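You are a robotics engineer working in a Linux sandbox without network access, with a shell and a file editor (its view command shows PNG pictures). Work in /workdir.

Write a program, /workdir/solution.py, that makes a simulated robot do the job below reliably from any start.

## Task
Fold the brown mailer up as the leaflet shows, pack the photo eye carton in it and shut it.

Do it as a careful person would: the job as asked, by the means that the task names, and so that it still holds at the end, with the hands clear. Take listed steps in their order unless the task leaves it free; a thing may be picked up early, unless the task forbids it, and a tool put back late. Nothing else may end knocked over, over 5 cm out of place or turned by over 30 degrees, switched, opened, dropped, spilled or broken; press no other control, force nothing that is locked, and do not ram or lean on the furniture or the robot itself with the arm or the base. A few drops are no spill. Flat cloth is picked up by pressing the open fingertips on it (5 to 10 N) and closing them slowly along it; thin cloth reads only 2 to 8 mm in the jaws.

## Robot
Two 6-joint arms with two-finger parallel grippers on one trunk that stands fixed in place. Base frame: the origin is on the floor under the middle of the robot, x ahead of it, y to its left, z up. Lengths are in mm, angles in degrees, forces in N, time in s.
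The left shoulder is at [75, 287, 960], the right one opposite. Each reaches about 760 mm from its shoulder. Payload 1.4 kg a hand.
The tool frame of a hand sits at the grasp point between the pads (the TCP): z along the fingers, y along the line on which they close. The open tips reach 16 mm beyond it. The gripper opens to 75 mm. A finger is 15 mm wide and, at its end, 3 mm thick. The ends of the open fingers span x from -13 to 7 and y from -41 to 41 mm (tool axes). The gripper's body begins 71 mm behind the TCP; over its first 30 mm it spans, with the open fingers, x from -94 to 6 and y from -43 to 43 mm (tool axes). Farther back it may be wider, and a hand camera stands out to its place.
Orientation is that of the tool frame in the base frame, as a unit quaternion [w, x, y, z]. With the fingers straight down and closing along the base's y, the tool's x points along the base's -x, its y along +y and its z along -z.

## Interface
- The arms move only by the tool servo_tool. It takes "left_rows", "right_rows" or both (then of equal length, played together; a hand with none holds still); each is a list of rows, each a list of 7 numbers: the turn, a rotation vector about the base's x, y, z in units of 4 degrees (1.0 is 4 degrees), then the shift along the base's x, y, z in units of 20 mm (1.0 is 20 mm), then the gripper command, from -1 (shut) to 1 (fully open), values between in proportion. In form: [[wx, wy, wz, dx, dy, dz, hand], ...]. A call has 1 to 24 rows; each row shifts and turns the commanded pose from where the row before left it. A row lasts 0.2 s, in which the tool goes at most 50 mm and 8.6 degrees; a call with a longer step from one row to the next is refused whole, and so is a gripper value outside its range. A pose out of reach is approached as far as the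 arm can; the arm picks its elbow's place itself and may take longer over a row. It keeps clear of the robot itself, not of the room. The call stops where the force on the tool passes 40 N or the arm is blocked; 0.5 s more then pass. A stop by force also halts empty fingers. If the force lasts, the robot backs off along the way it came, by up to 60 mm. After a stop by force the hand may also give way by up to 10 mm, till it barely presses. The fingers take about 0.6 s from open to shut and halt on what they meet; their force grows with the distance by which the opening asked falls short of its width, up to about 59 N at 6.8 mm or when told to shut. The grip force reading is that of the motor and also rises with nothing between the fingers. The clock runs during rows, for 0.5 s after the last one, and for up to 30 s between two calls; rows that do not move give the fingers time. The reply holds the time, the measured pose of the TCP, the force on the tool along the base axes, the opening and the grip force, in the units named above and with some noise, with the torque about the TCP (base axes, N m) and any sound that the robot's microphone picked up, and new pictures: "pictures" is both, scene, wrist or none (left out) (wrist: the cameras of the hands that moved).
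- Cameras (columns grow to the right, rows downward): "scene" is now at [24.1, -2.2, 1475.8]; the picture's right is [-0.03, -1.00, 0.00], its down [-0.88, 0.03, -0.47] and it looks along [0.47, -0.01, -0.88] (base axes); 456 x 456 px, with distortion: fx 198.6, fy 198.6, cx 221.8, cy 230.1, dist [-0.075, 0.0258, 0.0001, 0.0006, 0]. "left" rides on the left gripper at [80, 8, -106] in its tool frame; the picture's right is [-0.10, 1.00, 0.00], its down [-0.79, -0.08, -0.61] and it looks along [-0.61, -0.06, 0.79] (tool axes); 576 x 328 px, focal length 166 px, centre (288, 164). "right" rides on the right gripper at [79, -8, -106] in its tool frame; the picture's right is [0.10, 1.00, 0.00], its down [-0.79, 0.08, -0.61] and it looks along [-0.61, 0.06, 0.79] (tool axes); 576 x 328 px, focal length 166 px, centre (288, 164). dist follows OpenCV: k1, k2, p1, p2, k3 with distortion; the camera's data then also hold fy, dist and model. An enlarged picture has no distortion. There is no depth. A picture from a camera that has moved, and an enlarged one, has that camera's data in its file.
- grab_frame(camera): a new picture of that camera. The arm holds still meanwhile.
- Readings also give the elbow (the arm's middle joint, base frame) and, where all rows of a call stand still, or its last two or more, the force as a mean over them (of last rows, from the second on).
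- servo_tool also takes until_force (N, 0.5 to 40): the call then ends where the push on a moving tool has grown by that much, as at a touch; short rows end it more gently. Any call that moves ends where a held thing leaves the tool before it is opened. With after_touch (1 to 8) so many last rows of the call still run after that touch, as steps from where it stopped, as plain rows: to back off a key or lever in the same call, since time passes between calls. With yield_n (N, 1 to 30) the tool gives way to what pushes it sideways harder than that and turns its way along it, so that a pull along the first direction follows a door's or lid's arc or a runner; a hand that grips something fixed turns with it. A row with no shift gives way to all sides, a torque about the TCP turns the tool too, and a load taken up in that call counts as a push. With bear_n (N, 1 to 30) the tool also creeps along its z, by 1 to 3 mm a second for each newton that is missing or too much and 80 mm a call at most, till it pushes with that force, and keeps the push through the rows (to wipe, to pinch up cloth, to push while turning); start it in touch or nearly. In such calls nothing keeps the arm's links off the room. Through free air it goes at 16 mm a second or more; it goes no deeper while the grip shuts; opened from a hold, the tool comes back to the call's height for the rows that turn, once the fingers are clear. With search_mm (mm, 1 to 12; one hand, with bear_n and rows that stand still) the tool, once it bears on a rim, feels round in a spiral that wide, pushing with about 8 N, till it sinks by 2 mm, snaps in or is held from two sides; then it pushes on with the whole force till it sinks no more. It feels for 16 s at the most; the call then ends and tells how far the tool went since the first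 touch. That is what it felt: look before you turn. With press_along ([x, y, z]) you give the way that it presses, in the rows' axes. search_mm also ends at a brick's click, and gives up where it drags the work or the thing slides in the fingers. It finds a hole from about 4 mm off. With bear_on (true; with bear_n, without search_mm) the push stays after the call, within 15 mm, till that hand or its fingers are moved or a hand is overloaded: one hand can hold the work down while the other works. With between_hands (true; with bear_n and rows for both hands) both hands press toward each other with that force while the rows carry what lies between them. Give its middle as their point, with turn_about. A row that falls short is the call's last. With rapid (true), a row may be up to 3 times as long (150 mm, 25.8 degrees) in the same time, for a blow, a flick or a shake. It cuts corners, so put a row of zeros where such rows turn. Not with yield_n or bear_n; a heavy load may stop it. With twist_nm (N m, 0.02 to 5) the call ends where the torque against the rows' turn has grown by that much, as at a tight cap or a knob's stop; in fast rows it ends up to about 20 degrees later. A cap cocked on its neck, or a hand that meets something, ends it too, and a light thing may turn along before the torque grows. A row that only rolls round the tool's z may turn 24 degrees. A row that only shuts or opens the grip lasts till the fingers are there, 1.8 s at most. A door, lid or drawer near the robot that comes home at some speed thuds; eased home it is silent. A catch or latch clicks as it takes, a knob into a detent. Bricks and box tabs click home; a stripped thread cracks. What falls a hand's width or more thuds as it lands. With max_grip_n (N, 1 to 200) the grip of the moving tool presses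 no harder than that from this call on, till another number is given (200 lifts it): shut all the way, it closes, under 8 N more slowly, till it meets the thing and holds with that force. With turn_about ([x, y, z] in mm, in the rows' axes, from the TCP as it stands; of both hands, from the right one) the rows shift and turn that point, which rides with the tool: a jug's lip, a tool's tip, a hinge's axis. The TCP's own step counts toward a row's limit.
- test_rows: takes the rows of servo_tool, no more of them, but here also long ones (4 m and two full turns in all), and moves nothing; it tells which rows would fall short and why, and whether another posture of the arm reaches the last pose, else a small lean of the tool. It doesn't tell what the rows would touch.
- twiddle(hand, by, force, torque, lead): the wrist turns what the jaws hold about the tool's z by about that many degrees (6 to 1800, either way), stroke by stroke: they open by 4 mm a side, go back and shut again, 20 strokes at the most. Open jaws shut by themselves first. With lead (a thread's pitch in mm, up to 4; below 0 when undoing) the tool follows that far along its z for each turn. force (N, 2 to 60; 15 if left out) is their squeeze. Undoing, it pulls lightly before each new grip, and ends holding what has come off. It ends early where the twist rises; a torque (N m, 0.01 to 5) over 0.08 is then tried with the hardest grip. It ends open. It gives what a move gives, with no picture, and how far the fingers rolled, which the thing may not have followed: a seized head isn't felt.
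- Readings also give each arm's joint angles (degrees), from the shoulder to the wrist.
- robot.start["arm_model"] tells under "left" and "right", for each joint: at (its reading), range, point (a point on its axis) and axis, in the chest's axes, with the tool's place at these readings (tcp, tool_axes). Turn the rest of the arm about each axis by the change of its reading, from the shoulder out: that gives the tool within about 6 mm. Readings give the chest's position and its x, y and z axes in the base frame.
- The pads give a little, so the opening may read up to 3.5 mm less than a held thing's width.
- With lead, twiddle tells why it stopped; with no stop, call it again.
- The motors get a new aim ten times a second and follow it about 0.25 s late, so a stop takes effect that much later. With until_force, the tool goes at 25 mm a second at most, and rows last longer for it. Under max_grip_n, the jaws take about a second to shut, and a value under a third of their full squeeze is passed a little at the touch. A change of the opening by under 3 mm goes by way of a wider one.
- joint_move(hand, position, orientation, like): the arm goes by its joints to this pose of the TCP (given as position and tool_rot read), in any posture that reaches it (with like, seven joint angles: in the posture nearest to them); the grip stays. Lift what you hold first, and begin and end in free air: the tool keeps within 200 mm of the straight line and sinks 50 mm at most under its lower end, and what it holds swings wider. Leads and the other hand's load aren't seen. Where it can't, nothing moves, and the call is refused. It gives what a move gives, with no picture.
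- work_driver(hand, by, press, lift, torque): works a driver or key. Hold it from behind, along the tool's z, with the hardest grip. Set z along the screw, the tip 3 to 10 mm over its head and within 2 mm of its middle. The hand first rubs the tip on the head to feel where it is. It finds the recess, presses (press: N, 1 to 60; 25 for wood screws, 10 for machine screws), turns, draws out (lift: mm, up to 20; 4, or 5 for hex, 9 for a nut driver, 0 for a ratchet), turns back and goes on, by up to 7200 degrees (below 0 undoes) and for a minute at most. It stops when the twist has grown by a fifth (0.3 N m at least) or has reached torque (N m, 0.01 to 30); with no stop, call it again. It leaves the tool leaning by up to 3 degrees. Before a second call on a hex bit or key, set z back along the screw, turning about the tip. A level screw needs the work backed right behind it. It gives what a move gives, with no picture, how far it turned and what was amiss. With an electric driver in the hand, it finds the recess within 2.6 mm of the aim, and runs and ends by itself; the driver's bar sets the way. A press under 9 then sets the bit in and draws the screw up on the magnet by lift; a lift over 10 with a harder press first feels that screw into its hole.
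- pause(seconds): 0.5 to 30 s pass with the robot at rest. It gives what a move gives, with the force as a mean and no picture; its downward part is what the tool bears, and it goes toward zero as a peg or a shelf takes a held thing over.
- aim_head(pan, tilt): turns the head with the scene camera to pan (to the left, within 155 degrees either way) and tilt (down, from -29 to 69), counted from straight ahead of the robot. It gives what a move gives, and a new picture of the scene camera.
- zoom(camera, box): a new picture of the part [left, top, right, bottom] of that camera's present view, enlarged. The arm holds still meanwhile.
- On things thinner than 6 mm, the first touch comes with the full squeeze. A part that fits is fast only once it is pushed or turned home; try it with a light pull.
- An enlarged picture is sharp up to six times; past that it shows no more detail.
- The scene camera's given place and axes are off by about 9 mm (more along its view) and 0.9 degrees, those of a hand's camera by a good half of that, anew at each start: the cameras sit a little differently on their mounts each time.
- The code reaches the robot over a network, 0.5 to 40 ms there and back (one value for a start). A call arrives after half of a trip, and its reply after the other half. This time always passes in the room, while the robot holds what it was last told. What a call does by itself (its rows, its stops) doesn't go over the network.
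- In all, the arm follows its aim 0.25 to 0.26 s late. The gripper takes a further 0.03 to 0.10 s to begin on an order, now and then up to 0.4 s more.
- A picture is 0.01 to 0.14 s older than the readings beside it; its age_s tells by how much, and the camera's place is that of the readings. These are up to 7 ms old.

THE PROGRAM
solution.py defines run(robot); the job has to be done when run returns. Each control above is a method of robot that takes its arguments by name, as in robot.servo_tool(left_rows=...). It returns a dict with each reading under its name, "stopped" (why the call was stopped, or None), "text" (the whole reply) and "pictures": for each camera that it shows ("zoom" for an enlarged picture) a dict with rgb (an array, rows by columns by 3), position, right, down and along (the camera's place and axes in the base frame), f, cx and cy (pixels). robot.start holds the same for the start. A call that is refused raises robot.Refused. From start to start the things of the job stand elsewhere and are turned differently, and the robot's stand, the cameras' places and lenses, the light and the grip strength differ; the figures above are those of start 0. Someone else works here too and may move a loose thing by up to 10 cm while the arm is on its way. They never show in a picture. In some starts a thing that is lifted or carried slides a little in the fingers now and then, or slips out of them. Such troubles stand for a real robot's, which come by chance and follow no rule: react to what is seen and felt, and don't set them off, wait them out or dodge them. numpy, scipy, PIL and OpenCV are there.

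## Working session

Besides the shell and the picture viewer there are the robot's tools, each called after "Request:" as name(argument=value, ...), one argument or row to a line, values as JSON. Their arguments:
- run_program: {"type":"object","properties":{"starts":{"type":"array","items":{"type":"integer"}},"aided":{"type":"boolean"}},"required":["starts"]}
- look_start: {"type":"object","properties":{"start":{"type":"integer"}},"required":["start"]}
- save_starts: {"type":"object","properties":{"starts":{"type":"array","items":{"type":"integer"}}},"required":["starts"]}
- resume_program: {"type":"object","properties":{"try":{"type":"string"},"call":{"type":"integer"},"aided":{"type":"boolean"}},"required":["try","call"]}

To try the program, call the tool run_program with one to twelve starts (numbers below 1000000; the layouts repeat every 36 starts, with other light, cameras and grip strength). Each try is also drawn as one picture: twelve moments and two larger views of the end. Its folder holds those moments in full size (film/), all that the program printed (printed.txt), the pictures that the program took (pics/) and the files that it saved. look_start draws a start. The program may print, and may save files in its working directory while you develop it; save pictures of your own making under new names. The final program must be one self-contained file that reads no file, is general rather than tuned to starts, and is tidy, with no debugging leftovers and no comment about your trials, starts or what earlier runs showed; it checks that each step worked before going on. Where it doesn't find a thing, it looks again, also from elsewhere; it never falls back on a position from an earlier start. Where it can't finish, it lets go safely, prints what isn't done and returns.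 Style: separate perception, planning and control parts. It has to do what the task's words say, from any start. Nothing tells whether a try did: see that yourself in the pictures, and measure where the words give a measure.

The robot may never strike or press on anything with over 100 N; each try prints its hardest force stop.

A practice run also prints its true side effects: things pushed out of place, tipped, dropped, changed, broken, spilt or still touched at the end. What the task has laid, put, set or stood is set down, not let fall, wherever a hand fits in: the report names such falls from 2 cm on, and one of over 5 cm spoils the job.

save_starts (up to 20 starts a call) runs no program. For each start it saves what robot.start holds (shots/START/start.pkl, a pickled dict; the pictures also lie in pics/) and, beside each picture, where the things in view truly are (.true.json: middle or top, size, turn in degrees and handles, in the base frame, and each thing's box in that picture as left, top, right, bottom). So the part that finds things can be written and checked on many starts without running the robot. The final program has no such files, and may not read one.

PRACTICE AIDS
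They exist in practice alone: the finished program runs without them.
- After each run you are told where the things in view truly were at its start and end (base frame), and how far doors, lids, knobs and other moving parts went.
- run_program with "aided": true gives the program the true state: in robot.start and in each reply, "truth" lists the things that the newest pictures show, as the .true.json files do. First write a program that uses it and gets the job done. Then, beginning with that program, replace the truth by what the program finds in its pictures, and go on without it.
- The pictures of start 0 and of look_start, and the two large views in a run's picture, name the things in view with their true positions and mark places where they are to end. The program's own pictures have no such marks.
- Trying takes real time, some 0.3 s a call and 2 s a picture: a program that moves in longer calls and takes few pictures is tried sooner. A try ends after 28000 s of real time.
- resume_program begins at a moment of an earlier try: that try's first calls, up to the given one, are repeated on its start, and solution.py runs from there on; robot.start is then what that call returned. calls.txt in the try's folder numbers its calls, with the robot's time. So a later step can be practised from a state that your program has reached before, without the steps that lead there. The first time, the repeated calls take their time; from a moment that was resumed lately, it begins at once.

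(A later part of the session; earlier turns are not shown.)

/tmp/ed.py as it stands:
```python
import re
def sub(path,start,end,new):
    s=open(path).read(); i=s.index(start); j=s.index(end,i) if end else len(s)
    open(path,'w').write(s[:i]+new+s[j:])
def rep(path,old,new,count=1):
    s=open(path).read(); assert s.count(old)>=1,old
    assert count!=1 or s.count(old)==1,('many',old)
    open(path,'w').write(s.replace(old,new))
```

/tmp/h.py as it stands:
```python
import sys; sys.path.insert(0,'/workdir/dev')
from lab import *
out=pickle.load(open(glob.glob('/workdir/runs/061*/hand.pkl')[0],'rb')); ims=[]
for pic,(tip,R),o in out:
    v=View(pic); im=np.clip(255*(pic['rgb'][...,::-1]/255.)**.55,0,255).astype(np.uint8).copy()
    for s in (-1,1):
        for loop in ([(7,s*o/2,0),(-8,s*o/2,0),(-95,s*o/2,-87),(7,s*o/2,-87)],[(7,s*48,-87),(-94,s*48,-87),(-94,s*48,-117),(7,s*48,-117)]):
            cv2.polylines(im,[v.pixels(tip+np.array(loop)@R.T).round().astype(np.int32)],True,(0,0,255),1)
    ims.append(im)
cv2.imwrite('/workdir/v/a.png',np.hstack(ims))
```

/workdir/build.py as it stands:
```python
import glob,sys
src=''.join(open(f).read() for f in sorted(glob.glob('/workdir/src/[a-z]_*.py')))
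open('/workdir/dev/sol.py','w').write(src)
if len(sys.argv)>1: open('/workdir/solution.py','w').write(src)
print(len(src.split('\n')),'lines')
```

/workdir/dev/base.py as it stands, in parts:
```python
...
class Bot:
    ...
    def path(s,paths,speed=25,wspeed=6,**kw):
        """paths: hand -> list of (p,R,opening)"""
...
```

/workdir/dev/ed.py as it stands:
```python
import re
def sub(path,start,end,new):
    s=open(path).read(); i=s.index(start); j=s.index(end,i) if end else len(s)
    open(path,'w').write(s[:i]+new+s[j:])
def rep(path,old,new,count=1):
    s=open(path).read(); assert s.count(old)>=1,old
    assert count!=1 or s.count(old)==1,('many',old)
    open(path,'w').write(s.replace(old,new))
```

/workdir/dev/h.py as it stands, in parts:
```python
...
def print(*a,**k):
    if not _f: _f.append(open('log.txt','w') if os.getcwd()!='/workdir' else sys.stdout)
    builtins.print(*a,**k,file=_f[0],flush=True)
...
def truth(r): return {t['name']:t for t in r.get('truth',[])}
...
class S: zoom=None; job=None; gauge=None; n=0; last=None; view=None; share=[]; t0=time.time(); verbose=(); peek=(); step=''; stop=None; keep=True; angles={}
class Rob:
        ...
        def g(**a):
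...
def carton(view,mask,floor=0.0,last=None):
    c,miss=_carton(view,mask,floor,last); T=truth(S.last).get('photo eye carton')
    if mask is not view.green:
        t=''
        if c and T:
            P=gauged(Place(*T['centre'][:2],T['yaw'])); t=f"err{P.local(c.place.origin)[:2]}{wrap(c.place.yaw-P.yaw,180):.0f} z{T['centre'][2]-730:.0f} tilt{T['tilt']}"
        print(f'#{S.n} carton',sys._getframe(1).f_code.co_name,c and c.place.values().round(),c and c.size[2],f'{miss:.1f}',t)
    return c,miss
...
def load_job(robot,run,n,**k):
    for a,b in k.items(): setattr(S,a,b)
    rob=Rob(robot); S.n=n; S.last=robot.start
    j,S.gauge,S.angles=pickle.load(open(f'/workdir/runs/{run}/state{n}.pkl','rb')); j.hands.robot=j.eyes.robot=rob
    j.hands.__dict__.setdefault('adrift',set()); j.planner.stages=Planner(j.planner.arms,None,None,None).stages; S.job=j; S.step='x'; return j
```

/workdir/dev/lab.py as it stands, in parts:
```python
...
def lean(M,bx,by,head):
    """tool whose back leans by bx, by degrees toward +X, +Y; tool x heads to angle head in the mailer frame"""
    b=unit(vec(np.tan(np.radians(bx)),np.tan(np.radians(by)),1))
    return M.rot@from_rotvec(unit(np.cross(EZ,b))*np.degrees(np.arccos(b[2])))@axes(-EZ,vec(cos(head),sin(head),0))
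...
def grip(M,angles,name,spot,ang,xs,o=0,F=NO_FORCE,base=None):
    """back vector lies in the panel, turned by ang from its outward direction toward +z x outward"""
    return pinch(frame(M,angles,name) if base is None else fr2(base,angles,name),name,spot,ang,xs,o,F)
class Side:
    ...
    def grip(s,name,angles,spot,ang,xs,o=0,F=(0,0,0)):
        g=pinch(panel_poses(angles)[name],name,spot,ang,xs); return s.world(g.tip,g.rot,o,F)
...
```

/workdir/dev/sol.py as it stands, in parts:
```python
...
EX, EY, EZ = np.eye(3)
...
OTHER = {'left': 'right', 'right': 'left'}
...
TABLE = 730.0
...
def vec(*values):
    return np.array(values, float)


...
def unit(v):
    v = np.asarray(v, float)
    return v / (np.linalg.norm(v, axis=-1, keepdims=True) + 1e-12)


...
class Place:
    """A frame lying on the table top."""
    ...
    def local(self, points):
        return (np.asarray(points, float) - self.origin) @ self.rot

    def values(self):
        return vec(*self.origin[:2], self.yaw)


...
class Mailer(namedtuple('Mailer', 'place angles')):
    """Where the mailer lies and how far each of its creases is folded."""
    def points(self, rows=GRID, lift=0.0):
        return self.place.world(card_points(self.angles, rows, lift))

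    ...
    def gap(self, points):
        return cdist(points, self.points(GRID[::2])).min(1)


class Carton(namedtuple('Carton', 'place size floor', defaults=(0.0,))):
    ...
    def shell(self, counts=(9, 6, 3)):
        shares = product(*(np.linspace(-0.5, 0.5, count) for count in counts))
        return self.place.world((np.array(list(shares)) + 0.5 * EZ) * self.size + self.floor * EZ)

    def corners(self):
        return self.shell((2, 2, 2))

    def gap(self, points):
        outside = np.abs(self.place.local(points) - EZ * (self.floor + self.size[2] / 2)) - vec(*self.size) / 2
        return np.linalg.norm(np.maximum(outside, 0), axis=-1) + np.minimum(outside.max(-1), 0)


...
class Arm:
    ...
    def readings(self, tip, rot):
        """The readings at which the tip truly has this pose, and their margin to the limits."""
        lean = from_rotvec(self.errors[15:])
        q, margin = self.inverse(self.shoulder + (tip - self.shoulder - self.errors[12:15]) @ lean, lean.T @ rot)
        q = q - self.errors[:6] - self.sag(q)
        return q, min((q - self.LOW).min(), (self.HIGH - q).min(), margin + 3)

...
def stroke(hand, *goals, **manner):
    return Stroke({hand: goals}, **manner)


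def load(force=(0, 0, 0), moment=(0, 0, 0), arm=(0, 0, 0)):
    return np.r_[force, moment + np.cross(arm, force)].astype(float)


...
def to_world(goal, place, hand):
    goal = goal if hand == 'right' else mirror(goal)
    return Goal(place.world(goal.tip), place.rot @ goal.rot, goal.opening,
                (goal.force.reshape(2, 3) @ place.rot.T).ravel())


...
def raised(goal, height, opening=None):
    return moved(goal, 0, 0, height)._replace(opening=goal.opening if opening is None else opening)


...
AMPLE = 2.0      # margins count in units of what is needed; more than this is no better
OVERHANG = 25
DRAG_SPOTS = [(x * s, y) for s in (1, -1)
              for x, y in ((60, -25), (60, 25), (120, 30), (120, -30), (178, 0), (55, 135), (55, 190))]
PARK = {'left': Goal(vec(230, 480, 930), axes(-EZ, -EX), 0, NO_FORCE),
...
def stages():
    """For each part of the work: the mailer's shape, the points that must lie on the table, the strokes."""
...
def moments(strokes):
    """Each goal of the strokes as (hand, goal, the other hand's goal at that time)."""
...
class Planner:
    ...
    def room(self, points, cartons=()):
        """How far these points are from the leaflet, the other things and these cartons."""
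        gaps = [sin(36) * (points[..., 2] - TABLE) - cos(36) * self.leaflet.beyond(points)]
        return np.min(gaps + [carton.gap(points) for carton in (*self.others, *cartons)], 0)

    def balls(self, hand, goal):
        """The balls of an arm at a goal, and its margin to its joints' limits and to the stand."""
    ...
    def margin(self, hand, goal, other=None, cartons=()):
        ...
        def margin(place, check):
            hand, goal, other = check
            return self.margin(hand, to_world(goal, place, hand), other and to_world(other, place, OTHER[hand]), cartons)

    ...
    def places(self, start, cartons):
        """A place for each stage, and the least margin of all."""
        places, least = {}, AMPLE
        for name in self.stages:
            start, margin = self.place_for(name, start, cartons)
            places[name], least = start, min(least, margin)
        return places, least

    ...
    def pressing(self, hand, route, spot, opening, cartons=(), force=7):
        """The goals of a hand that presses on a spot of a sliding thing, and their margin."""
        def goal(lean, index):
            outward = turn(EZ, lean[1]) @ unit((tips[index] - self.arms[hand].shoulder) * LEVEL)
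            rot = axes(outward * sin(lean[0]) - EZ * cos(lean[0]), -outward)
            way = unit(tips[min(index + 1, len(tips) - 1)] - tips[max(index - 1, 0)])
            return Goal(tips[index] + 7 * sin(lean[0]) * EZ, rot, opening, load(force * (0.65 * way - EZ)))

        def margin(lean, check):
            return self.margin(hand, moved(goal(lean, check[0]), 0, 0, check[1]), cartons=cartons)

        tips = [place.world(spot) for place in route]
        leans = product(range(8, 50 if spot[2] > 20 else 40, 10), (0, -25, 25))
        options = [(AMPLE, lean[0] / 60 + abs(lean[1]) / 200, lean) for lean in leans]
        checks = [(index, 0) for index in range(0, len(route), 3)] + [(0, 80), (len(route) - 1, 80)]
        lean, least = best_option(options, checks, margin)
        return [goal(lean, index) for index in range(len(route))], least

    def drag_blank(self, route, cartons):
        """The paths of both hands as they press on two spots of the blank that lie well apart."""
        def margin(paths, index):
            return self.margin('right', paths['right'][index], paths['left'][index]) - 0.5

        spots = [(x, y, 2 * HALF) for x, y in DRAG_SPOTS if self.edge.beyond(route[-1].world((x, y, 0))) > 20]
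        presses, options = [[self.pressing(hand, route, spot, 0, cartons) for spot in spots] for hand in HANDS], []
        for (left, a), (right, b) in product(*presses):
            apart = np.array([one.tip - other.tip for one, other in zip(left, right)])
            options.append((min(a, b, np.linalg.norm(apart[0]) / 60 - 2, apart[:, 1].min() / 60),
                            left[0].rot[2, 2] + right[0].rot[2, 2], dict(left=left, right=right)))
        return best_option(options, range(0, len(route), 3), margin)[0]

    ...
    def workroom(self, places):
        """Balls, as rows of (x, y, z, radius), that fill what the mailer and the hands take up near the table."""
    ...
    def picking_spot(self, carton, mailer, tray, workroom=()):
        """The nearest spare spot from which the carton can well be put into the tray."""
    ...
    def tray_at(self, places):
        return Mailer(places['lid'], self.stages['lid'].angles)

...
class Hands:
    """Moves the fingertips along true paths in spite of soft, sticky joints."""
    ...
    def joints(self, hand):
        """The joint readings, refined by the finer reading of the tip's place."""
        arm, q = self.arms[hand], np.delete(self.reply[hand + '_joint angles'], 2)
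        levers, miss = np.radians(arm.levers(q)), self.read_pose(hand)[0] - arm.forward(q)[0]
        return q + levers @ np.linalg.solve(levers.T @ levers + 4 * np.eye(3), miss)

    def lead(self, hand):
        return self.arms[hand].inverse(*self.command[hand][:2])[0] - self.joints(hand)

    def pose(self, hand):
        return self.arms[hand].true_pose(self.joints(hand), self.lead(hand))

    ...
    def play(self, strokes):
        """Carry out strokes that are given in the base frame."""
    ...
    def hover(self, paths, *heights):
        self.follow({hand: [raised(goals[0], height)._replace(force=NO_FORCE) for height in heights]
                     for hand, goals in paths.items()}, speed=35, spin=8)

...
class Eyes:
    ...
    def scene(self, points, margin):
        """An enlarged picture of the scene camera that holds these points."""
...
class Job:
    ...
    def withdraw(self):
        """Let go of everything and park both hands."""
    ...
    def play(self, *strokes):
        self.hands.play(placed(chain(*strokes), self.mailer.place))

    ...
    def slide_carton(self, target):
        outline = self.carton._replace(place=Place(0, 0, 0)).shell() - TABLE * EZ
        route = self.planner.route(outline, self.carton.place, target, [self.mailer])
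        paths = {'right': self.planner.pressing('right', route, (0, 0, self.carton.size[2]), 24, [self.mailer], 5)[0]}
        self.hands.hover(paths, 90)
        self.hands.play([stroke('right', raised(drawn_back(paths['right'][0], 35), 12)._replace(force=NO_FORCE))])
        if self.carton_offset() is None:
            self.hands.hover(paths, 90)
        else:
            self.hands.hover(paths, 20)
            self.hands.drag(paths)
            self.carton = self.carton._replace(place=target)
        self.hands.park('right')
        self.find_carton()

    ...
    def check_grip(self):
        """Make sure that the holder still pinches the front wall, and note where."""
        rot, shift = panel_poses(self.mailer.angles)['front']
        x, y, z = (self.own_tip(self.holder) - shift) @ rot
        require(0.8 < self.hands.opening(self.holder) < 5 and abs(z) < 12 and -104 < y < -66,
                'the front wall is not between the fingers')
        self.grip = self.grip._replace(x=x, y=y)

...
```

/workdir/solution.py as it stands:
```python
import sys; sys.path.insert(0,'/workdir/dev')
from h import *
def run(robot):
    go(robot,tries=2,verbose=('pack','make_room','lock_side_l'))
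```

```bash
cd /workdir; cp cand_v3.py solution.py; for s in 27 30; do echo "--- $s"; sed -n '/make_room/,/crease_walls/p' runs/140_start$s/log.txt | grep -v "^transfer" | cut -c1-130 | head -24; sed -n '/== .* pack/,$p' runs/140_start$s/log.txt | grep -v "^transfer" | cut -c1-130 | head -30; done; echo --- 33; grep "^places" runs/140_start33/log.txt | tail -2; sed -n '/== .* tuck_ears_l/,$p' runs/140_start33/log.txt | cut -c1-150 | head -50
```

```text
--- 27
== #50 make_room t51
places d301 1 sc(386,162,-47) wa(398,139,-53) le(446,77,-47) ri(434,200,-89) li(398,180,-95) -1.0
places d301 0 sc(422,134,-53) wa(410,127,-53) le(446,77,-47) ri(434,200,-89) li(398,180,-95) -1.0
== #50 crease_walls t103
== #286 pack t656
 #288 l [ 33.  -80.2  18.5] e [-0.1  3.7 -2. ] 1d o2.3 g52 f3 
 #289 l [ 34.3 -79.3  16.8] e [1.1 4.6 0.3] 1d o2.3 g50 f9 
#290 look bring 0.90 err[-1.   0.7]-0.3 mv[-1.  4.]0 F88/89
 #291 l [ 49.5 -59.   15.7] e [-0.8 -2.  -1.2] 1d o24.1 g0 f0 
 #292 l [ 85.1 -53.3  78.6] e [ 4.8  5.1 -3.2] 1d o24.1 g0 f3 
#294 look pack 0.96 err[-1.4  0.9]-0.5 mv[ 1. -1.]0 
#295 carton carton_is_packed None None inf 
#296 carton find_carton [647. -41.  68.] 26 1.1 err[ 0.5 -0.6]-0 z13 tilt0
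 #298 r [215.4 232.9  54.7] e [  2.6  -6.5 -11.9] 2d o24.1 g0 f2 
#299 carton carton_offset [647. -41.  68.] 26 -0.1 err[ 0.5 -0.6]-0 z13 tilt0
#307 carton find_carton [647. -41.  68.] 26 0.7 err[ 0.6 -0.7]-0 z13 tilt0
#308 look reach_carton 0.96 err[-1.4  0.8]-0.5 mv[ 1. -1.]0 
#309 carton find_carton [647. -41.  68.] 26 -0.5 err[ 0.6 -0.7]-0 z13 tilt0
 #311 r [216.6 231.2  53.3] e [  3.8  -8.  -13.3] 2d o24.2 g0 f2 
#312 carton carton_offset [647. -41.  68.] 26 -0.1 err[ 0.6 -0.7]-0 z13 tilt0
   #315 ! stopped in row 7 (right hand): the force on the tool passed its limit at 40 N (the readings are from after the
   stop l [ 284.2 -198.5  198. ] F [-0.1 -0.4 -0.3] q [-41.   4. 108.  68.  92. -38.] in follow
   stop r [198.4 205.7   4.5] F [ 0.4 -0.4  1.6] q [28. 59. 80. -0. 91.  2.] in follow
Trouble in the step "pack the carton": stopped in row 7 (right hand): the force on the tool passed its limit at 40 N (the readings
#322 look attempt 0.96 err[-1.4  0.8]-0.5 mv[ 1. -1.]0 
#323 look pack 0.95 err[-1.4  0.8]-0.5 mv[ 1. -1.]0 
#324 carton carton_is_packed None None inf 
#325 carton find_carton [647. -41.  68.] 26 -0.4 err[ 0.6 -0.7]-0 z13 tilt0
 #327 r [217.  236.4  58.3] e [ 4.2 -2.9 -8.3] 1d o24.0 g0 f2 
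#328 carton carton_offset [647. -41.  68.] 26 0.1 err[ 0.6 -0.7]-0 z13 tilt0
#336 carton find_carton [647. -41. 248.] 26 0.6 err[ 1.5 -0.6]-0 z13 tilt0
#337 look reach_carton 0.96 err[-1.5  0.8]-0.5 mv[ 1. -1.]0 
#338 carton find_carton [647. -41. 248.] 26 -0.6 err[ 1.5 -0.6]-0 z13 tilt0
 #340 r [216.1 236.   57.7] e [ 3.3 -3.  -9. ] 1d o24.2 g0 f3 
--- 30
== #50 make_room t51
places d200 1 sc(386,13,-40) wa(374,73,-52) le(374,28,-58) ri(374,163,-100) li(362,92,-82) 1.3
 #52 r [230.1  60.5  55.7] e [ -5.3  -5.6 -11. ] 2d o24.5 g0 f9 
#53 carton carton_offset [675.  -5. 145.] 26 -0.6 err[ 1.  -3.5]-1 z13 tilt0
#62 carton find_carton [673.  -6. 146.] 26 0.8 err[-0.1 -5.1]0 z13 tilt0
places d200 1 sc(386,13,-40) wa(374,73,-52) le(374,28,-58) ri(374,163,-100) li(362,92,-82) 1.3
 #64 r [230.2  59.2  58.3] e [-3.9 -5.3 -8.3] 2d o23.9 g0 f10 
#65 carton carton_offset [673.  -6. 146.] 26 -0.4 err[-0.1 -5.1]0 z13 tilt0
#74 carton find_carton [673.  -6. 146.] 26 0.8 err[-0.1 -5.2]0 z13 tilt0
places d200 1 sc(386,13,-40) wa(374,73,-52) le(374,28,-58) ri(374,163,-100) li(362,92,-82) 1.3
 #76 r [230.1  59.1  55. ] e [ -4.1  -5.4 -11.6] 2d o23.8 g0 f9 
#77 carton carton_offset [673.  -6. 146.] 26 -0.5 err[-0.1 -5.2]0 z13 tilt0
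#86 carton find_carton [674.  -6. 146.] 26 0.9 err[ 0.3 -4.5]0 z13 tilt0
places d200 1 sc(386,13,-40) wa(374,73,-52) le(374,28,-58) ri(374,163,-100) li(362,92,-82) 1.3
 #88 r [230.6  60.1  53.5] e [ -4.   -5.1 -13.1] 2d o23.8 g0 f9 
#89 carton carton_offset [674.  -6. 146.] 26 -0.6 err[ 0.3 -4.5]0 z13 tilt0
#98 carton find_carton [674.  -6. 146.] 26 0.7 err[ 0.3 -4.4]-0 z13 tilt0
places d200 1 sc(386,13,-40) wa(374,73,-52) le(374,28,-58) ri(374,163,-100) li(362,92,-82) 1.3
== #98 crease_walls t275
== #382 pack t859
 #384 l [-50.5 -74.7  23.4] e [ 0.8 -3.2 -1.3] 0d o2.4 g50 f4 
 #385 l [-50.2 -72.6  20.6] e [ 1.1 -1.2 -0.2] 0d o2.4 g50 f13 
#386 look bring 0.91 err[-0.7  1.4]-0.3 mv[-0. -1.]1 F87/90
 #387 l [ 50.1 -61.2  15.6] e [ 1.3 -3.6 -5. ] 1d o24.4 g0 f4 
 #388 l [ 76.9 -56.2  85.9] e [-1.9  4.   0.5] 2d o24.4 g0 f3 
#390 look pack 0.95 err[-0.6  2.1]-0.1 mv[-3. -3.]-0 
#391 carton carton_is_packed [672.  -6. 142.] 26 0.7 err[-1.3 -6.4]-4 z13 tilt0
#392 carton find_carton [674.  -6. 146.] 26 -0.0 err[ 0.3 -4.4]-0 z13 tilt0
 #394 r [152.8 266.5  53.7] e [  3.2  -6.1 -12.9] 2d o24.4 g0 f8 
#395 carton carton_offset [674.  -6. 146.] 26 -0.6 err[ 0.3 -4.4]-0 z13 tilt0
#404 carton find_carton [674.  -4. 144.] 26 0.3 err[-0.5 -3.4]-2 z13 tilt0
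#405 look reach_carton 0.96 err[-0.6  2. ]-0.1 mv[ 1. -2.]0 
#406 carton find_carton [674.  -4. 144.] 26 -0.3 err[-0.5 -3.4]-2 z13 tilt0
 #408 r [151.4 266.1  53.8] e [  3.   -6.6 -12.8] 2d o24.3 g0 f8 
#409 carton carton_offset [674.  -4. 144.] 26 -0.5 err[-0.5 -3.4]-2 z13 tilt0
#418 carton find_carton [674.  -5. 146.] 26 0.6 err[-0.4 -3.7]0 z13 tilt0
#419 look reach_carton 0.96 err[-0.6  1.9]-0.1 mv[ 1. -2.]0 
#420 carton find_carton [674.  -5. 146.] 26 -0.2 err[-0.4 -3.7]0 z13 tilt0
 #422 r [153.1 265.9  51.6] e [  4.3  -6.8 -15. ] 3d o24.0 g0 f9 
#423 carton carton_offset [674.  -5. 146.] 26 -0.6 err[-0.4 -3.7]0 z13 tilt0
#432 carton find_carton [675.  -4. 144.] 26 0.7 err[-0.  -2.7]-1 z13 tilt0
#433 look reach_carton 0.98 err[-0.6  2. ]-0.1 mv[ 1. -2.]0 
#434 carton find_carton [675.  -4. 144.] 26 -0.4 err[-0.  -2.7]-1 z13 tilt0
 #436 r [150.9 267.6  54.3] e [  2.7  -5.9 -12.4] 2d o23.7 g0 f8 
#437 carton carton_offset [675.  -4. 144.] 26 -0.7 err[-0.  -2.7]-1 z13 tilt0
#446 carton find_carton [674.  -6. 144.] 26 0.3 err[ 0.8 -4.4]-1 z13 tilt0
#447 look reach_carton 0.98 err[-0.6  1.9]-0.1 mv[ 1. -2.]0 
#448 carton find_carton [674.  -6. 144.] 26 -0.5 err[ 0.8 -4.4]-1 z13 tilt0
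 #453 r [181.3 224.5  32.5] e [ 39.6 -73.3 -35.5] 3d o72.1 g0 f7 
--- 33
places d315 1 sc(398,169,-47) wa(386,183,-59) le(458,109,-47) ri(446,207,-89) li(398,198,-95) -1.1
places d315 0 sc(398,169,-47) wa(422,134,-53) le(458,109,-47) ri(446,207,-89) li(398,198,-95) -1.1
== #180 tuck_ears_l t388
#181 look pinch_front 0.87 err[0.2 1.2]0.0 mv[-0. -1.]-0 
#189 look pinch_front 0.77 err[0.5 1.1]-0.2 mv[-3.  6.]0 F87/88
#192 look bring 0.83 err[0.3 0.8]-0.1 mv[-3. -2.]0 F88/90
#207 look tuck_ears 0.81 err[0.2 0.8]-0.0 mv[-0. -0.]-0 B73/72 LF76/78 LB77/?
== #207 lock_side_l t450
 #208 r [-27.2 -36.  132.9] e [-12.8  20.5  -3.6] 8d o2.2 g54 f7 
 #209 r [ 64.5 -53.4  23.7] e [2.7 3.1 1. ] 1d o2.2 g54 f10 
 #210 r [ 62.3 -65.5  12.1] e [  0.5  -8.2 -10.6] 2d o12.1 g0 f7 
 #211 r [ 62.  -63.3  15.4] e [ 0.3 -6.1 -7.2] 1d o2.0 g54 f1 
 #212 r [ 61.7 -64.4   9.8] e [ -0.   -6.8 -12.9] 2d o2.0 g54 f9 
#213 look fold_side 0.79 err[0.3 0.4]-0.4 mv[-0. -7.]0 Lo17/?
Trouble in the step "lock the side wall on the left": the front wall is not between the fingers.
#220 look attempt 0.87 err[0.8 0.7]-0.0 mv[-0.  0.]0 F85/?
#221 look side_stands 0.88 err[0.5 0.8]-0.2 mv[-1. -1.]0 B74/? LF82/78 LB81/77 Lo13/18 Lt27/1 Li-23/0
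#222 look pinch_front 0.89 err[0.6 0.8]-0.1 mv[-0. -1.]0 Lt27/1 Li-23/0
 #227 r [ 60.9 -62.9  67. ] e [-1.1 -0.1  0.4] 0d o40.0 g0 f3 
 #228 r [ 60.7 -62.7  23.9] e [-1.3 -3.8 -3. ] 1d o40.0 g0 f3 
 #229 r [ 62.2 -60.4  24.8] e [ 0.2 -1.4 -2.1] 0d o2.1 g54 f2 
 #230 r [ 65.6 -51.2  23. ] e [ 3.6  5.3 -4. ] 2d o2.1 g54 f8 
#231 look pinch_front 0.76 err[0.2 1. ]-0.5 mv[3. 7.]0 F86/88 Lt27/1
 #232 r [-26.1 -37.4 132.8] e [-11.8  19.1  -4.4] 8d o2.1 g54 f9 
 #233 r [ 66.7 -55.   23.4] e [4.3 1.5 0.3] 1d o2.1 g54 f9 
 #234 r [ 64.6 -64.4  11.9] e [  2.2  -7.2 -11.2] 2d o12.1 g0 f9 
 #235 r [ 64.9 -61.3  16.8] e [ 2.6 -4.1 -6.2] 1d o2.0 g54 f7 
 #236 r [ 65.  -64.3   9.8] e [  2.6  -6.7 -13.3] 2d o2.0 g54 f9 
#237 look fold_side 0.81 err[0.2 0.9]-0.3 mv[ 1. -7.]-0 Lo14/19 Lt27/1
Trouble in the step "lock the side wall on the left": the front wall is not between the fingers.
GAVE UP lock the side wall on the left Lo=19 Lt=1 Li=0 Ro=0 F=86 B=74 lid=0 flap=0 Lw=0 Rw=1 LF=78 LB=77 RB=-15 Rt=1 Ri=1 RF=-16
track 9.0 raise_back:l33
calls 240 real 512s cpu 61s sim 429s
```

```bash
cd /workdir; grep -n "def pinch_anew" -A8 src/e_strokes.py; grep -n "def roll_box" -A18 src/e_strokes.py; cat > solution.py <<'E'
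import sys; sys.path.insert(0,'/workdir/dev')
from h import *
import sol
def run(robot):
    j=load_job(robot,'140_start30',50); H=j.hands
    P=j.planner; places,_=P.places(j.mailer.place,[j.carton])
    target=P.picking_spot(j.carton,j.mailer,P.tray_at(places),P.workroom(places))
    print('carton',j.carton.place.values(),'target',target.values(),'sh',H.arms['right'].shoulder,'err',H.arms['right'].errors)
    _f=Hands.follow
    def f(s,paths,*a,**k):
        _f(s,paths,*a,**k); p,R=s.pose('right'); g=s.goal['right']
        z=''
        if g.force.any():
            j.eyes.scene(j.carton.corners(),60); z=truth(S.last).get('photo eye carton',{}).get('centre')
        print(f'#{S.n} tip',p-vec(0,0,730),'e',p-g.tip,f'lean{np.degrees(np.arccos(-R[2,2])):.0f}/{np.degrees(np.arccos(-g.rot[2,2])):.0f}','F',np.array(s.reply['right_ft_force']),'q',s.joints('right').round(),'lead',s.lead('right'),z)
    Hands.follow=f
    try: j.slide_carton(target)
    except Failure as e: print('fail',e)
E
```

```text
120:def pinch_anew(hand, grip, angle):
121-    """Loosen the pinch for a moment, so that a mailer that has turned in the fingers lies flat again."""
122-    yield stroke(hand, front_grip(grip, angle), *[front_grip(grip, angle, 0, 12)] * 3)
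123-    yield stroke(hand, *[front_grip(grip, angle)] * 3)
124-    yield stroke(hand, front_grip(grip, angle - 1, 8))
125-
126-
127-def leave_front(hand, grip, angle=90):
128-    yield stroke(hand, front_grip(grip, angle), front_grip(grip, angle, 0, 24))
316:def roll_box(holder, grip, top=52):
317-    """Break the crease of the far side wall by rolling the box onto it."""
318-    pivot = vec(-93, 0, HALF)
319-
320-    def rolled(angle):
321-        goal = swung(front_grip(grip, 90), turn(EY, -angle), pivot)
322-        return goal._replace(force=load(-EZ, -110 * EY, pivot - goal.tip))
323-
324-    yield stroke(holder, *[rolled(top * s) for s in (0.1, 0.25, 0.5, 0.75, 1)], speed=10)
325-    yield stroke(holder, *[rolled(top * s) for s in (0.75, 0.5, 0.25)], front_grip(grip, 90, 2), speed=12)
326-    yield from pinch_anew(holder, grip, 88)
327-
328-
329-def raise_side(hand):
330-    def behind(angle, lean, y=8, radius=94):
331-        return at((93 + radius * cos(angle) + 5 * sin(angle), y, HALF + radius * sin(angle) - 5 * cos(angle)), lean)
332-
333-    under = 45, 10, -98
334-    yield stroke(hand, at((228, 8, 80), under), at((218, 8, 15), under), settle=2.5)
```

Request:
resume_program(
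  try="140_start30",
  call=50,
  aided=true,
)

```text
start 30: the program ran to its end; ended at 105 s after 16 calls; force stops 0; side effects: none; picture: runs/141_start30/film.png
truly, at the start (base frame, mm): brown mailer middle [426.0, 15.0, 731.0], turned -28.0 degrees; photo eye carton middle [690.0, -23.0, 743.0], turned -35.0 degrees; brown mailer inside top [428.0, 18.0, 733.0], turned -28.0 degrees; brown mailer left back ear middle [362.0, 140.0, 731.0], turned to 0.0 degrees (shut 90.0, open 0.0); brown mailer left outer wall middle [320.0, 70.0, 731.0], turned to -0.0 degrees (shut 90.0, open 0.0); brown mailer left wall top middle [293.0, 84.0, 731.0], turned to 0.0 degrees (shut 90.0, open 0.0); brown mailer left lid wing middle [413.0, 208.0, 731.0], turned to 0.0 degrees (shut 90.0, open 0.0); brown mailer front wall middle [388.0, -59.0, 731.0], turned to 0.0 degrees (shut 90.0, open 0.0); brown mailer left inner wall middle [267.0, 98.0, 731.0], turned to 0.0 degrees (shut 90.0, open 0.0); brown mailer back wall middle [464.0, 89.0, 731.0], turned to -0.0 degrees (shut 90.0, open 0.0); brown mailer right front ear middle [490.0, -111.0, 731.0], turned to -0.0 degrees (shut 90.0, open 0.0); brown mailer lid middle [502.0, 161.0, 731.0], turned to -0.0 degrees (shut 90.0, open 0.0); brown mailer left front ear middle [286.0, -5.0, 731.0], turned to -0.0 degrees (shut 90.0, open 0.0); brown mailer right outer wall middle [532.0, -41.0, 731.0], turned to -0.0 degrees (shut 90.0, open 0.0); brown mailer tuck flap middle [538.0, 230.0, 731.0], turned to -0.0 degrees (shut 90.0, open 0.0); brown mailer right wall top middle [559.0, -55.0, 731.0], turned to 0.0 degrees (shut 90.0, open 0.0)
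truly, at the end (base frame, mm): brown mailer middle [426.0, 15.0, 731.0], turned -28.0 degrees; photo eye carton middle [690.0, -23.0, 743.0], turned -35.0 degrees; brown mailer inside top [428.0, 18.0, 733.0], turned -28.0 degrees; brown mailer left lid wing middle [413.0, 208.0, 731.0], turned to 0.0 degrees (shut 90.0, open 0.0); brown mailer left back ear middle [362.0, 140.0, 731.0], turned to 0.0 degrees (shut 90.0, open 0.0); brown mailer left inner wall middle [267.0, 98.0, 731.0], turned to 0.0 degrees (shut 90.0, open 0.0); brown mailer tuck flap middle [538.0, 230.0, 731.0], turned to -0.0 degrees (shut 90.0, open 0.0); brown mailer left wall top middle [293.0, 84.0, 731.0], turned to 0.0 degrees (shut 90.0, open 0.0)
truly, parts that move: brown mailer left back ear turns from 90 (shut) to 0 (open) degrees: 0 at the start, 0 to 0 on the way, 0 at the end; brown mailer left outer wall turns from 90 (shut) to 0 (open) degrees: -0 at the start, -0 to -0 on the way, -0 at the end; brown mailer left wall top turns from 90 (shut) to 0 (open) degrees: 0 at the start, 0 to 0 on the way, 0 at the end; brown mailer left lid wing turns from 90 (shut) to 0 (open) degrees: 0 at the start, 0 to 0 on the way, 0 at the end; brown mailer front wall turns from 90 (shut) to 0 (open) degrees: 0 at the start, 0 to 0 on the way, 0 at the end; brown mailer left inner wall turns from 90 (shut) to 0 (open) degrees: 0 at the start, 0 to 0 on the way, 0 at the end; brown mailer back wall turns from 90 (shut) to 0 (open) degrees: -0 at the start, -0 to -0 on the way, -0 at the end; brown mailer right front ear turns from 90 (shut) to 0 (open) degrees: -0 at the start, -0 to -0 on the way, -0 at the end
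```

```bash
cd /workdir; cat runs/141_start30/log.txt | cut -c1-210; ls runs/141_start30/pics | grep -v json | tr '\n' ' '
```

```text
places d200 1 sc(386,13,-40) wa(374,73,-52) le(374,28,-58) ri(374,163,-100) li(362,92,-82) 1.3
transfer 0.3 back [-0.1 -0.1  1. ] x [ 1.  -0.   0.1]
carton [675.1  -5.2 144.6] target [ 595.1 -185.2  131.1] sh [  60.1 -300.   959.8] err [-0.   0.3  0.1  2.2 -0.9  0.  -4.8 -1.4  1.4 -0.1 -0.3  0.1 -1.3 16.3 -1.4 -0.2 -1.2 -0. ]
#51 tip [668.7  -5.  108. ] e [ -6.4   0.2 -13.2] lean47/48 F [-10.   -4.6  -2.1] q [24. 67. 40. 24. 89. -1.] lead [ 0.2  1.8 -3.1  1.8  0.7 -0.6] 
#52 tip [644.1 -18.8  56.7] e [-7.5 -2.4 -9.9] lean46/48 F [ 6.8  3.5 -1.8] q [24. 62. 62.  7. 89. -1.] lead [-0.1 -1.9  0.1 -2.  -0.2 -0. ] 
#53 carton carton_offset [675.  -5. 145.] 26 -0.6 err[ 1.  -3.5]-1 z13 tilt0
#54 tip [676.1  -3.5  50.2] e [ 1.   1.7 -1. ] lean49/48 F [-8.6 -3.1  0.6] q [24. 71. 46. 11. 89. -1.] lead [-0.3  1.9 -2.   2.9 -0.7  0.4] 
#56 tip [670.7  -5.5  29.2] e [-4.3 -0.2 -2. ] lean47/48 F [-3.6 -1.7  5.3] q [24. 73. 46. 11. 89. -1.] lead [-0.1  2.6  1.2  3.9  0.1  0.1] [690.0, -23.0, 743.0]
#59 tip [ 573.1 -191.4    5. ] e [-22.   -6.2 -26.3] lean43/48 F [ 7.1  1.1 -0.3] q [ 10.  47. 104. -16.  89.  -1.] lead [ 0.7 -0.4  2.   4.5 -0.5  0.5] [690.0, -23.0, 743.0]
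#61 tip [ 571.7 -191.2    2.3] e [-45.3 -12.1 -28.9] lean37/48 F [-11.7  -2.5  13.3] q [10. 49. 98. -7. 89. -1.] lead [ 0.7  4.3 -0.8  0.2 -0.4  0.7] [690.0, -23.0, 743.0]
#63 tip [ 572.8 -191.1    1. ] e [-67.6 -18.  -30.2] lean32/48 F [-17.5  -4.5  21.4] q [10. 51. 90.  4. 90. -1.] lead [ 0.7  5.9 -1.  -6.6 -0.7  0.7] [690.0, -23.0, 743.0]
#64 tip [ 573.4 -191.9   77.6] e [ 0.6 -0.8 -3.4] lean32/32 F [-0.8  0.  -2.7] q [10. 42. 86. 17. 90. -1.] lead [ 0.1 -1.9 -1.1  1.7  0.1 -0. ] 
#65 tip [ 251.2 -450.9  196.8] e [ 1.2 -0.9 -3.2] lean0/0 F [ 0.4  0.1 -2.6] q [-35.   5. 108.  65.  91. -34.] lead [-0.1 -1.2 -1.2  1.6  1.  -1.3] 
#66 carton find_carton [674.  -6. 146.] 26 0.8 err[ 0.3 -4.4]-0 z13 tilt0
060_zoom.png 064_right.png 067_zoom.png 071_zoom.png 074_zoom.png 076_zoom.png 080_zoom.png 
```

```bash
cd /workdir; python3 - <<'E'
import sys; sys.path.insert(0,'dev')
from ed import *
f='src/f_places.py'
rep(f,"""        leans = product(range(8, 50 if spot[2] > 20 else 40, 10), (0, -25, 25))
        options = [(AMPLE, lean[0] / 60 + abs(lean[1]) / 200, lean) for lean in leans]
""","""        options = [(AMPLE, lean[0] / 60 + abs(lean[1]) / 200, lean) for lean in product(LEANS, (0, -25, 25))]
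""")
rep(f,"OVERHANG = 25\n","OVERHANG = 25\nLEANS = 8, 18, 28, 38\n")
rep(f,"    def drag_blank(self","""    def drag_carton(self, carton, target, mailer):
        \"\"\"The path of the right hand as it presses on the carton: on its middle, or on its near side if it lies far off.\"\"\"
        route = self.route(carton._replace(place=Place(0, 0, 0)).shell() - TABLE * EZ, carton.place, target, [mailer])
        toward = carton.place.local(self.arms['right'].shoulder)[:2]
        near = np.clip(unit(toward) * (60, 16), (-28, -7), (28, 7)) * np.clip((np.linalg.norm(toward) - 600) / 50, 0, 1)
        return {'right': self.pressing('right', route, (*near, carton.size[2]), 24, [mailer], 5)[0]}

    def drag_blank(self""")
h='src/h_job.py'
sub(h,"        outline = self.carton._replace(place=Place(0, 0, 0)).shell()","        self.hands.hover(paths, 90)\n        self.hands.play([stroke('right', raised(drawn","        paths = self.planner.drag_carton(self.carton, target, self.mailer)\n")
rep(h,"abs(z) < 12 and -104 < y < -66,","abs(z) < 12 and -104 < y < -60,")
rep(h,"self.grip = self.grip._replace(x=x, y=y)","self.grip = self.grip._replace(x=x, y=min(y, -68))")
E
python3 build.py; cat > /tmp/t.py <<'E'
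import sys,pickle; sys.path.insert(0,'/workdir/dev')
import sol; from sol import *
np.set_printoptions(precision=1,suppress=True,linewidth=200)
j=pickle.load(open('/workdir/runs/140_start30/state50.pkl','rb'))[0]; P=j.planner; c=j.carton
tg=Place(595,-185,131); route=P.route(c._replace(place=Place(0,0,0)).shell()-TABLE*EZ,c.place,tg,[j.mailer])
toward=c.place.local(P.arms['right'].shoulder)[:2]; near=np.clip(unit(toward)*(60,16),(-28,-7),(28,7)); print(near,np.linalg.norm(toward))
for L in (38,41,44,48):
    sol.LEANS=(L,)
    for sp in ((0,0),near):
        g,m=P.pressing('right',route,(*sp,26),24,[j.mailer],5); A=P.arms['right']
        print(L,sp,round(m,2),A.readings(g[0].tip,g[0].rot),A.readings(g[0].tip+80*EZ,g[0].rot)[1])
E
python3 /tmp/t.py
cat > solution.py <<'E'
import sys; sys.path.insert(0,'/workdir/dev')
from h import *
import sol
def run(robot):
    j=load_job(robot,'140_start30',50); H=j.hands
    _f=Hands.follow
    def f(s,paths,*a,**k):
        _f(s,paths,*a,**k); p,R=s.pose('right'); g=s.goal['right']
        if g.force.any(): print(f'#{S.n} tip',p-vec(0,0,730),'e',p-g.tip,f'lean{np.degrees(np.arccos(-R[2,2])):.0f}/{np.degrees(np.arccos(-g.rot[2,2])):.0f}','F',np.array(s.reply['right_ft_force']),'q',s.joints('right').round())
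    Hands.follow=f
    for L,d in ((38,(-30,-40)),(41,(-20,-40)),(44,(-20,-40)),(48,(-20,-40))):
        sol.LEANS=(L,); c=j.carton.place; print('lean',L,c.values())
        try: j.slide_carton(Place(c.origin[0]+d[0],c.origin[1]+d[1],c.yaw))
        except Failure as e: print('fail',e); j.withdraw()
E
```

```text
2460 linesTraceback (most recent call last):
  File "/tmp/t.py", line 4, in <module>
    j=pickle.load(open('/workdir/runs/140_start30/state50.pkl','rb'))[0]; P=j.planner; c=j.carton
      ~~~~~~~~~~~^^^^^^^^^^^^^^^^^^^^^^^^^^^^^^^^^^^^^^^^^^^^^^^^^^^^
AttributeError: Can't get attribute 'Refused' on <module '__main__' from '/tmp/t.py'>
```

Request:
resume_program(
  try="140_start30",
  call=50,
)

```text
start 30: the program ran to its end; ended at 151 s after 45 calls; force stops 1, the hardest at 40 N; side effects: none; picture: runs/142_start30/film.png
truly, at the start (base frame, mm): brown mailer middle [426.0, 15.0, 731.0], turned -28.0 degrees; photo eye carton middle [690.0, -23.0, 743.0], turned -35.0 degrees; brown mailer inside top [428.0, 18.0, 733.0], turned -28.0 degrees; brown mailer left back ear middle [362.0, 140.0, 731.0], turned to 0.0 degrees (shut 90.0, open 0.0); brown mailer left outer wall middle [320.0, 70.0, 731.0], turned to -0.0 degrees (shut 90.0, open 0.0); brown mailer left wall top middle [293.0, 84.0, 731.0], turned to 0.0 degrees (shut 90.0, open 0.0); brown mailer left lid wing middle [413.0, 208.0, 731.0], turned to 0.0 degrees (shut 90.0, open 0.0); brown mailer front wall middle [388.0, -59.0, 731.0], turned to 0.0 degrees (shut 90.0, open 0.0); brown mailer left inner wall middle [267.0, 98.0, 731.0], turned to 0.0 degrees (shut 90.0, open 0.0); brown mailer back wall middle [464.0, 89.0, 731.0], turned to -0.0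 degrees (shut 90.0, open 0.0); brown mailer right front ear middle [490.0, -111.0, 731.0], turned to -0.0 degrees (shut 90.0, open 0.0); brown mailer lid middle [502.0, 161.0, 731.0], turned to -0.0 degrees (shut 90.0, open 0.0); brown mailer left front ear middle [286.0, -5.0, 731.0], turned to -0.0 degrees (shut 90.0, open 0.0); brown mailer right outer wall middle [532.0, -41.0, 731.0], turned to -0.0 degrees (shut 90.0, open 0.0); brown mailer tuck flap middle [538.0, 230.0, 731.0], turned to -0.0 degrees (shut 90.0, open 0.0); brown mailer right wall top middle [559.0, -55.0, 731.0], turned to 0.0 degrees (shut 90.0, open 0.0)
truly, at the end (base frame, mm): brown mailer middle [425.0, 15.0, 731.0], turned -28.0 degrees; photo eye carton middle [655.0, -107.0, 743.0], turned -40.0 degrees; brown mailer inside top [427.0, 19.0, 733.0], turned -28.0 degrees; brown mailer left lid wing middle [412.0, 209.0, 732.0], turned to 0.0 degrees (shut 90.0, open 0.0); brown mailer left back ear middle [361.0, 141.0, 731.0], turned to 0.0 degrees (shut 90.0, open 0.0); brown mailer left inner wall middle [266.0, 99.0, 732.0], turned to -0.0 degrees (shut 90.0, open 0.0); brown mailer tuck flap middle [538.0, 230.0, 732.0], turned to -0.0 degrees (shut 90.0, open 0.0); brown mailer left wall top middle [292.0, 85.0, 732.0], turned to -0.0 degrees (shut 90.0, open 0.0); brown mailer lid middle [501.0, 161.0, 732.0], turned to 0.0 degrees (shut 90.0, open 0.0); brown mailer left outer wall middle [319.0, 71.0, 732.0], turned to 0.0 degrees (shut 90.0, open 0.0)
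truly, parts that move: brown mailer left back ear turns from 90 (shut) to 0 (open) degrees: 0 at the start, 0 to 0 on the way, 0 at the end; brown mailer left outer wall turns from 90 (shut) to 0 (open) degrees: -0 at the start, -0 to -0 on the way, 0 at the end; brown mailer left wall top turns from 90 (shut) to 0 (open) degrees: 0 at the start, 0 to 0 on the way, -0 at the end; brown mailer left lid wing turns from 90 (shut) to 0 (open) degrees: 0 at the start, 0 to 0 on the way, 0 at the end; brown mailer front wall turns from 90 (shut) to 0 (open) degrees: 0 at the start, 0 to 0 on the way, -0 at the end; brown mailer left inner wall turns from 90 (shut) to 0 (open) degrees: 0 at the start, 0 to 0 on the way, -0 at the end; brown mailer back wall turns from 90 (shut) to 0 (open) degrees: -0 at the start, -0 to -0 on the way, 0 at the end; brown mailer right front ear turns from 90 (shut) to 0 (open) degrees: -0 at the start, -0 to -0 on the way, -0 at the end
```

```bash
cd /workdir; cat runs/142_start30/log.txt | cut -c1-170
```

```text
lean 38 [675.1  -5.2 144.6]
#53 carton carton_offset [668. -10. 145.] 26 0.6 
   #55 ! stopped in row 3 (right hand): the force on the tool passed its limit at 40 N (the readings are from after the
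   stop l [369.  318.1 199.5] F [0.1 0.6 0. ] q [-33.   9. 103.  74.  90. -34.] in follow
   stop r [222.6  85.3  43.9] F [-0.1 -1.4  0.6] q [26. 82. 19. 37. 89. -1.] in follow
fail stopped in row 3 (right hand): the force on the tool passed its limit at 40 N (the readings are from after the stop); the commanded pose is now the measured one
lean 41 [675.1  -5.2 144.6]
#63 carton carton_offset [666. -10. 148.] 26 0.3 
#65 tip [645.4   5.7  29.3] e [-2.8  0.5 -1.3] lean40/41 F [4.7 2.3 6.2] q [26. 74. 40. 23. 89. -1.]
#66 tip [617.2 -42.5  18.7] e [-11.   -7.8 -11.9] lean37/41 F [7.3 3.7 2.7] q [23. 63. 63. 13. 90. -1.]
#67 tip [625.2 -38.3  26.9] e [-14.  -11.4  -3.7] lean37/41 F [-7.  -5.1  9.8] q [24. 66. 56. 19. 90. -1.]
#68 tip [625.4 -37.9  26.5] e [-16.8 -14.5  -4.1] lean36/41 F [-10.1  -6.5  12.3] q [24. 66. 55. 20. 90. -1.]
#71 carton find_carton [657. -50. 144.] 26 0.1 
lean 44 [657.2 -50.1 143.5]
#74 carton carton_offset [657. -50. 144.] 26 -0.3 
#76 tip [628.  -38.8  29.6] e [-4.   0.8 -1.2] lean43/44 F [1.5 1.3 3.8] q [23. 61. 69.  4. 89. -1.]
#78 tip [610.3 -75.3  30.2] e [-1.7  4.3 -0.7] lean44/44 F [6. 0. 3.] q [21. 54. 83. -4. 89. -1.]
#79 tip [609.8 -75.2  30. ] e [-3.9  8.8 -0.9] lean44/44 F [3.3 0.7 4.5] q [20. 54. 83. -4. 88. -1.]
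#80 tip [609.8 -76.4  28.9] e [-6.1 12.  -1.9] lean44/44 F [-3.2 -0.6  6.1] q [20. 54. 83. -4. 88. -1.]
#83 carton find_carton [637. -90. 144.] 26 -0.0 
lean 48 [637.2 -90.1 143.5]
#86 carton carton_offset [637. -90. 144.] 26 -0.6 
#88 tip [626.4 -86.4  30.1] e [-3.3  0.5 -1.1] lean47/48 F [0.4 0.3 3.1] q [19. 55. 83. -8. 89. -1.]
#90 tip [ 587.7 -126.7    5.5] e [-22.    0.2 -25.7] lean43/48 F [ 6.4 -1.6 -0.2] q [ 16.  51.  95. -12.  88.  -1.]
#91 tip [ 585.4 -126.4    2.8] e [-46.3   0.8 -28.4] lean38/48 F [-12.8  -3.1  12.2] q [16. 53. 89. -2. 88. -1.]
#92 tip [ 586.8 -126.9    1.8] e [-69.2   0.9 -29.4] lean33/48 F [-16.8  -4.7  18.7] q [15. 56. 80.  9. 86. -1.]
#95 carton find_carton [639. -88. 140.] 26 0.2 
```

```bash
cd /workdir; python3 - <<'E'
import sys; sys.path.insert(0,'dev')
from ed import *
f='src/f_places.py'
rep(f,"LEANS = 8, 18, 28, 38\n","")
rep(f,"""        options = [(AMPLE, lean[0] / 60 + abs(lean[1]) / 200, lean) for lean in product(LEANS, (0, -25, 25))]
""","""        options = [(AMPLE if lean[0] < 40 else 1.1, lean[0] / 60 + abs(lean[1]) / 200, lean)
                   for lean in product((8, 18, 28, 38, 42) if spot[2] > 20 else (8, 18, 28, 38), (0, -25, 25))]
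""")
E
python3 build.py; cat > /tmp/t.py <<'E'
import sys,pickle,glob; sys.path.insert(0,'/workdir/dev')
import sol; from sol import *
class Refused(Exception): pass
np.set_printoptions(precision=1,suppress=True,linewidth=200)
j=pickle.load(open('/workdir/runs/140_start30/state50.pkl','rb'))[0]; P=j.planner; c=j.carton
for d in (0,-20,-45,-70):
    cc=c._replace(place=Place(c.place.origin[0]+d*0.9,c.place.origin[1]+d*0.43,c.place.yaw))
    g=P.drag_carton(cc,Place(595,-185,131),j.mailer)['right']; A=P.arms['right']
    print(d,np.degrees(np.arccos(-g[0].rot[2,2])).round(),A.readings(g[0].tip,g[0].rot),len(g))
for run,n in (('140_start33',207),('140_start27',286)):
    j=pickle.load(open(f'/workdir/runs/{run}/state{n}.pkl','rb'))[0]; P=j.planner
    print(run,'sh',P.arms['right'].shoulder,'carton',j.carton.place.values())
    for name,place in j.places.items():
        rows=[]
        for i,(hand,goal,other) in enumerate(moments(P.stages[name].strokes)):
            g=to_world(goal,place,hand); o=other and to_world(other,place,OTHER[hand])
            c,r,m=P.balls(hand,g); q,lim=P.arms[hand].readings(g.tip,g.rot)
            rows.append((P.margin(hand,g,o,[j.carton]),i,hand,goal.tip,q,lim,m,(P.room(c)-r).min(),(j.carton.gap(c)-r).min()))
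        rows.sort(key=lambda r:r[0]); print(name,place.values(),'room',P.room(Mailer(place,P.stages[name].angles).points()).min().round())
        for r in rows[:3]:
            if r[0]<0.45: print('   %.1f'%r[0],r[1],r[2],r[3].round(),r[4].round(),'lim%.0f m%.1f room%.0f cart%.0f'%r[5:])
E
python3 /tmp/t.py
```

```text
2460 lines
0 42.0 (array([26. , 72.7, 43.5, 18.7, 89.4, -0.7]), np.float64(15.672602430527473)) 19
-20 42.0 (array([26. , 65.9, 57.4, 11.7, 89.4, -0.7]), np.float64(29.620502412371255)) 19
-45 38.0 (array([25.5, 63.8, 59.5, 15.7, 89.4, -0.8]), np.float64(32.21508352995518)) 7
-70 38.0 (array([24.5, 59.9, 67.4, 11.8, 89.4, -0.9]), np.float64(42.71773714515909)) 7
140_start33 sh [  60. -300.  960.] carton [620.2 -37.9 178.7]
scoop [398. 169. -47.] room 71.0
walls [386.  182.9 -59. ] room 72.0
left [458.  109.2 -47. ] room 107.0
   -0.9 97 right [ 92. -57.  92.] [  29.   78.   13.   99.   56. -108.] lim-11 m-0.9 room218 cart91
   -0.8 30 right [-18. -56. 139.] [ 59.  74.  13.  98. 106. -73.] lim-10 m-0.8 room306 cart229
   -0.6 43 left [228.   8.  80.] [-32.  17. 144.  20.  44.  22.] lim31 m-0.6 room269 cart402
right [446.  206.9 -89. ] room 159.0
   -1.0 63 right [ 61. -16.  72.] [ 52.  79.  13.  77. 104.  50.] lim-12 m-1.0 room237 cart190
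   -0.9 3 right [133. 105.  25.] [26. 90. 13. 56. 53. 22.] lim-11 m-0.9 room110 cart23
   -0.8 70 right [85. -6. 18.] [ 51.  85.  13.  75. 106.  49.] lim-10 m-0.8 room204 cart146
lid [398.  198.5 -95. ] room 191.0
   -1.1 84 right [ 12.  66. 190.] [ 46.  69.  13.  68.  65. -31.] lim-13 m-1.1 room283 cart215
   -1.1 85 right [ 12.  66. 190.] [ 46.  69.  13.  68.  65. -31.] lim-13 m-1.1 room283 cart215
   -1.0 9 left [176.  64. 144.] [ -21.   54.   53.  100.   52. -121.] lim-12 m-1.0 room129 cart407
140_start27 sh [  60.1 -300.1  959.9] carton [615.7  -7.7 218.3]
scoop [386.  162.4 -47. ] room 99.0
walls [398.  139.3 -53. ] room 100.0
left [446.   77.1 -47. ] room 131.0
   -0.7 43 left [228.   8.  80.] [-27.  13. 149.  13.  46.  29.] lim26 m-0.7 room337 cart383
   -0.5 44 left [218.   8.  15.] [-25.  32. 150.  -9.  46.  32.] lim25 m-0.5 room298 cart368
   -0.1 97 right [ 92. -57.  92.] [  27.   68.   35.   89.   56. -109.] lim-1 m-0.1 room238 cart113
right [434.  200.2 -89. ] room 194.0
   -1.0 63 right [ 61. -16.  72.] [ 53.  79.  13.  77. 104.  51.] lim-12 m-1.0 room272 cart193
   -0.8 70 right [85. -6. 18.] [ 52.  85.  13.  74. 107.  50.] lim-10 m-0.8 room239 cart148
   -0.8 69 right [82. -6. 20.] [ 52.  85.  13.  74. 106.  50.] lim-9 m-0.8 room239 cart150
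lid [398.  179.8 -95. ] room 223.0
   -1.0 84 right [ 12.  66. 190.] [ 45.  69.  13.  68.  65. -32.] lim-12 m-1.0 room307 cart211
   -1.0 85 right [ 12.  66. 190.] [ 45.  69.  13.  68.  65. -32.] lim-12 m-1.0 room307 cart211
   -1.0 9 left [176.  64. 144.] [ -19.   56.   50.  100.   52. -119.] lim-12 m-1.0 room180 cart361
```

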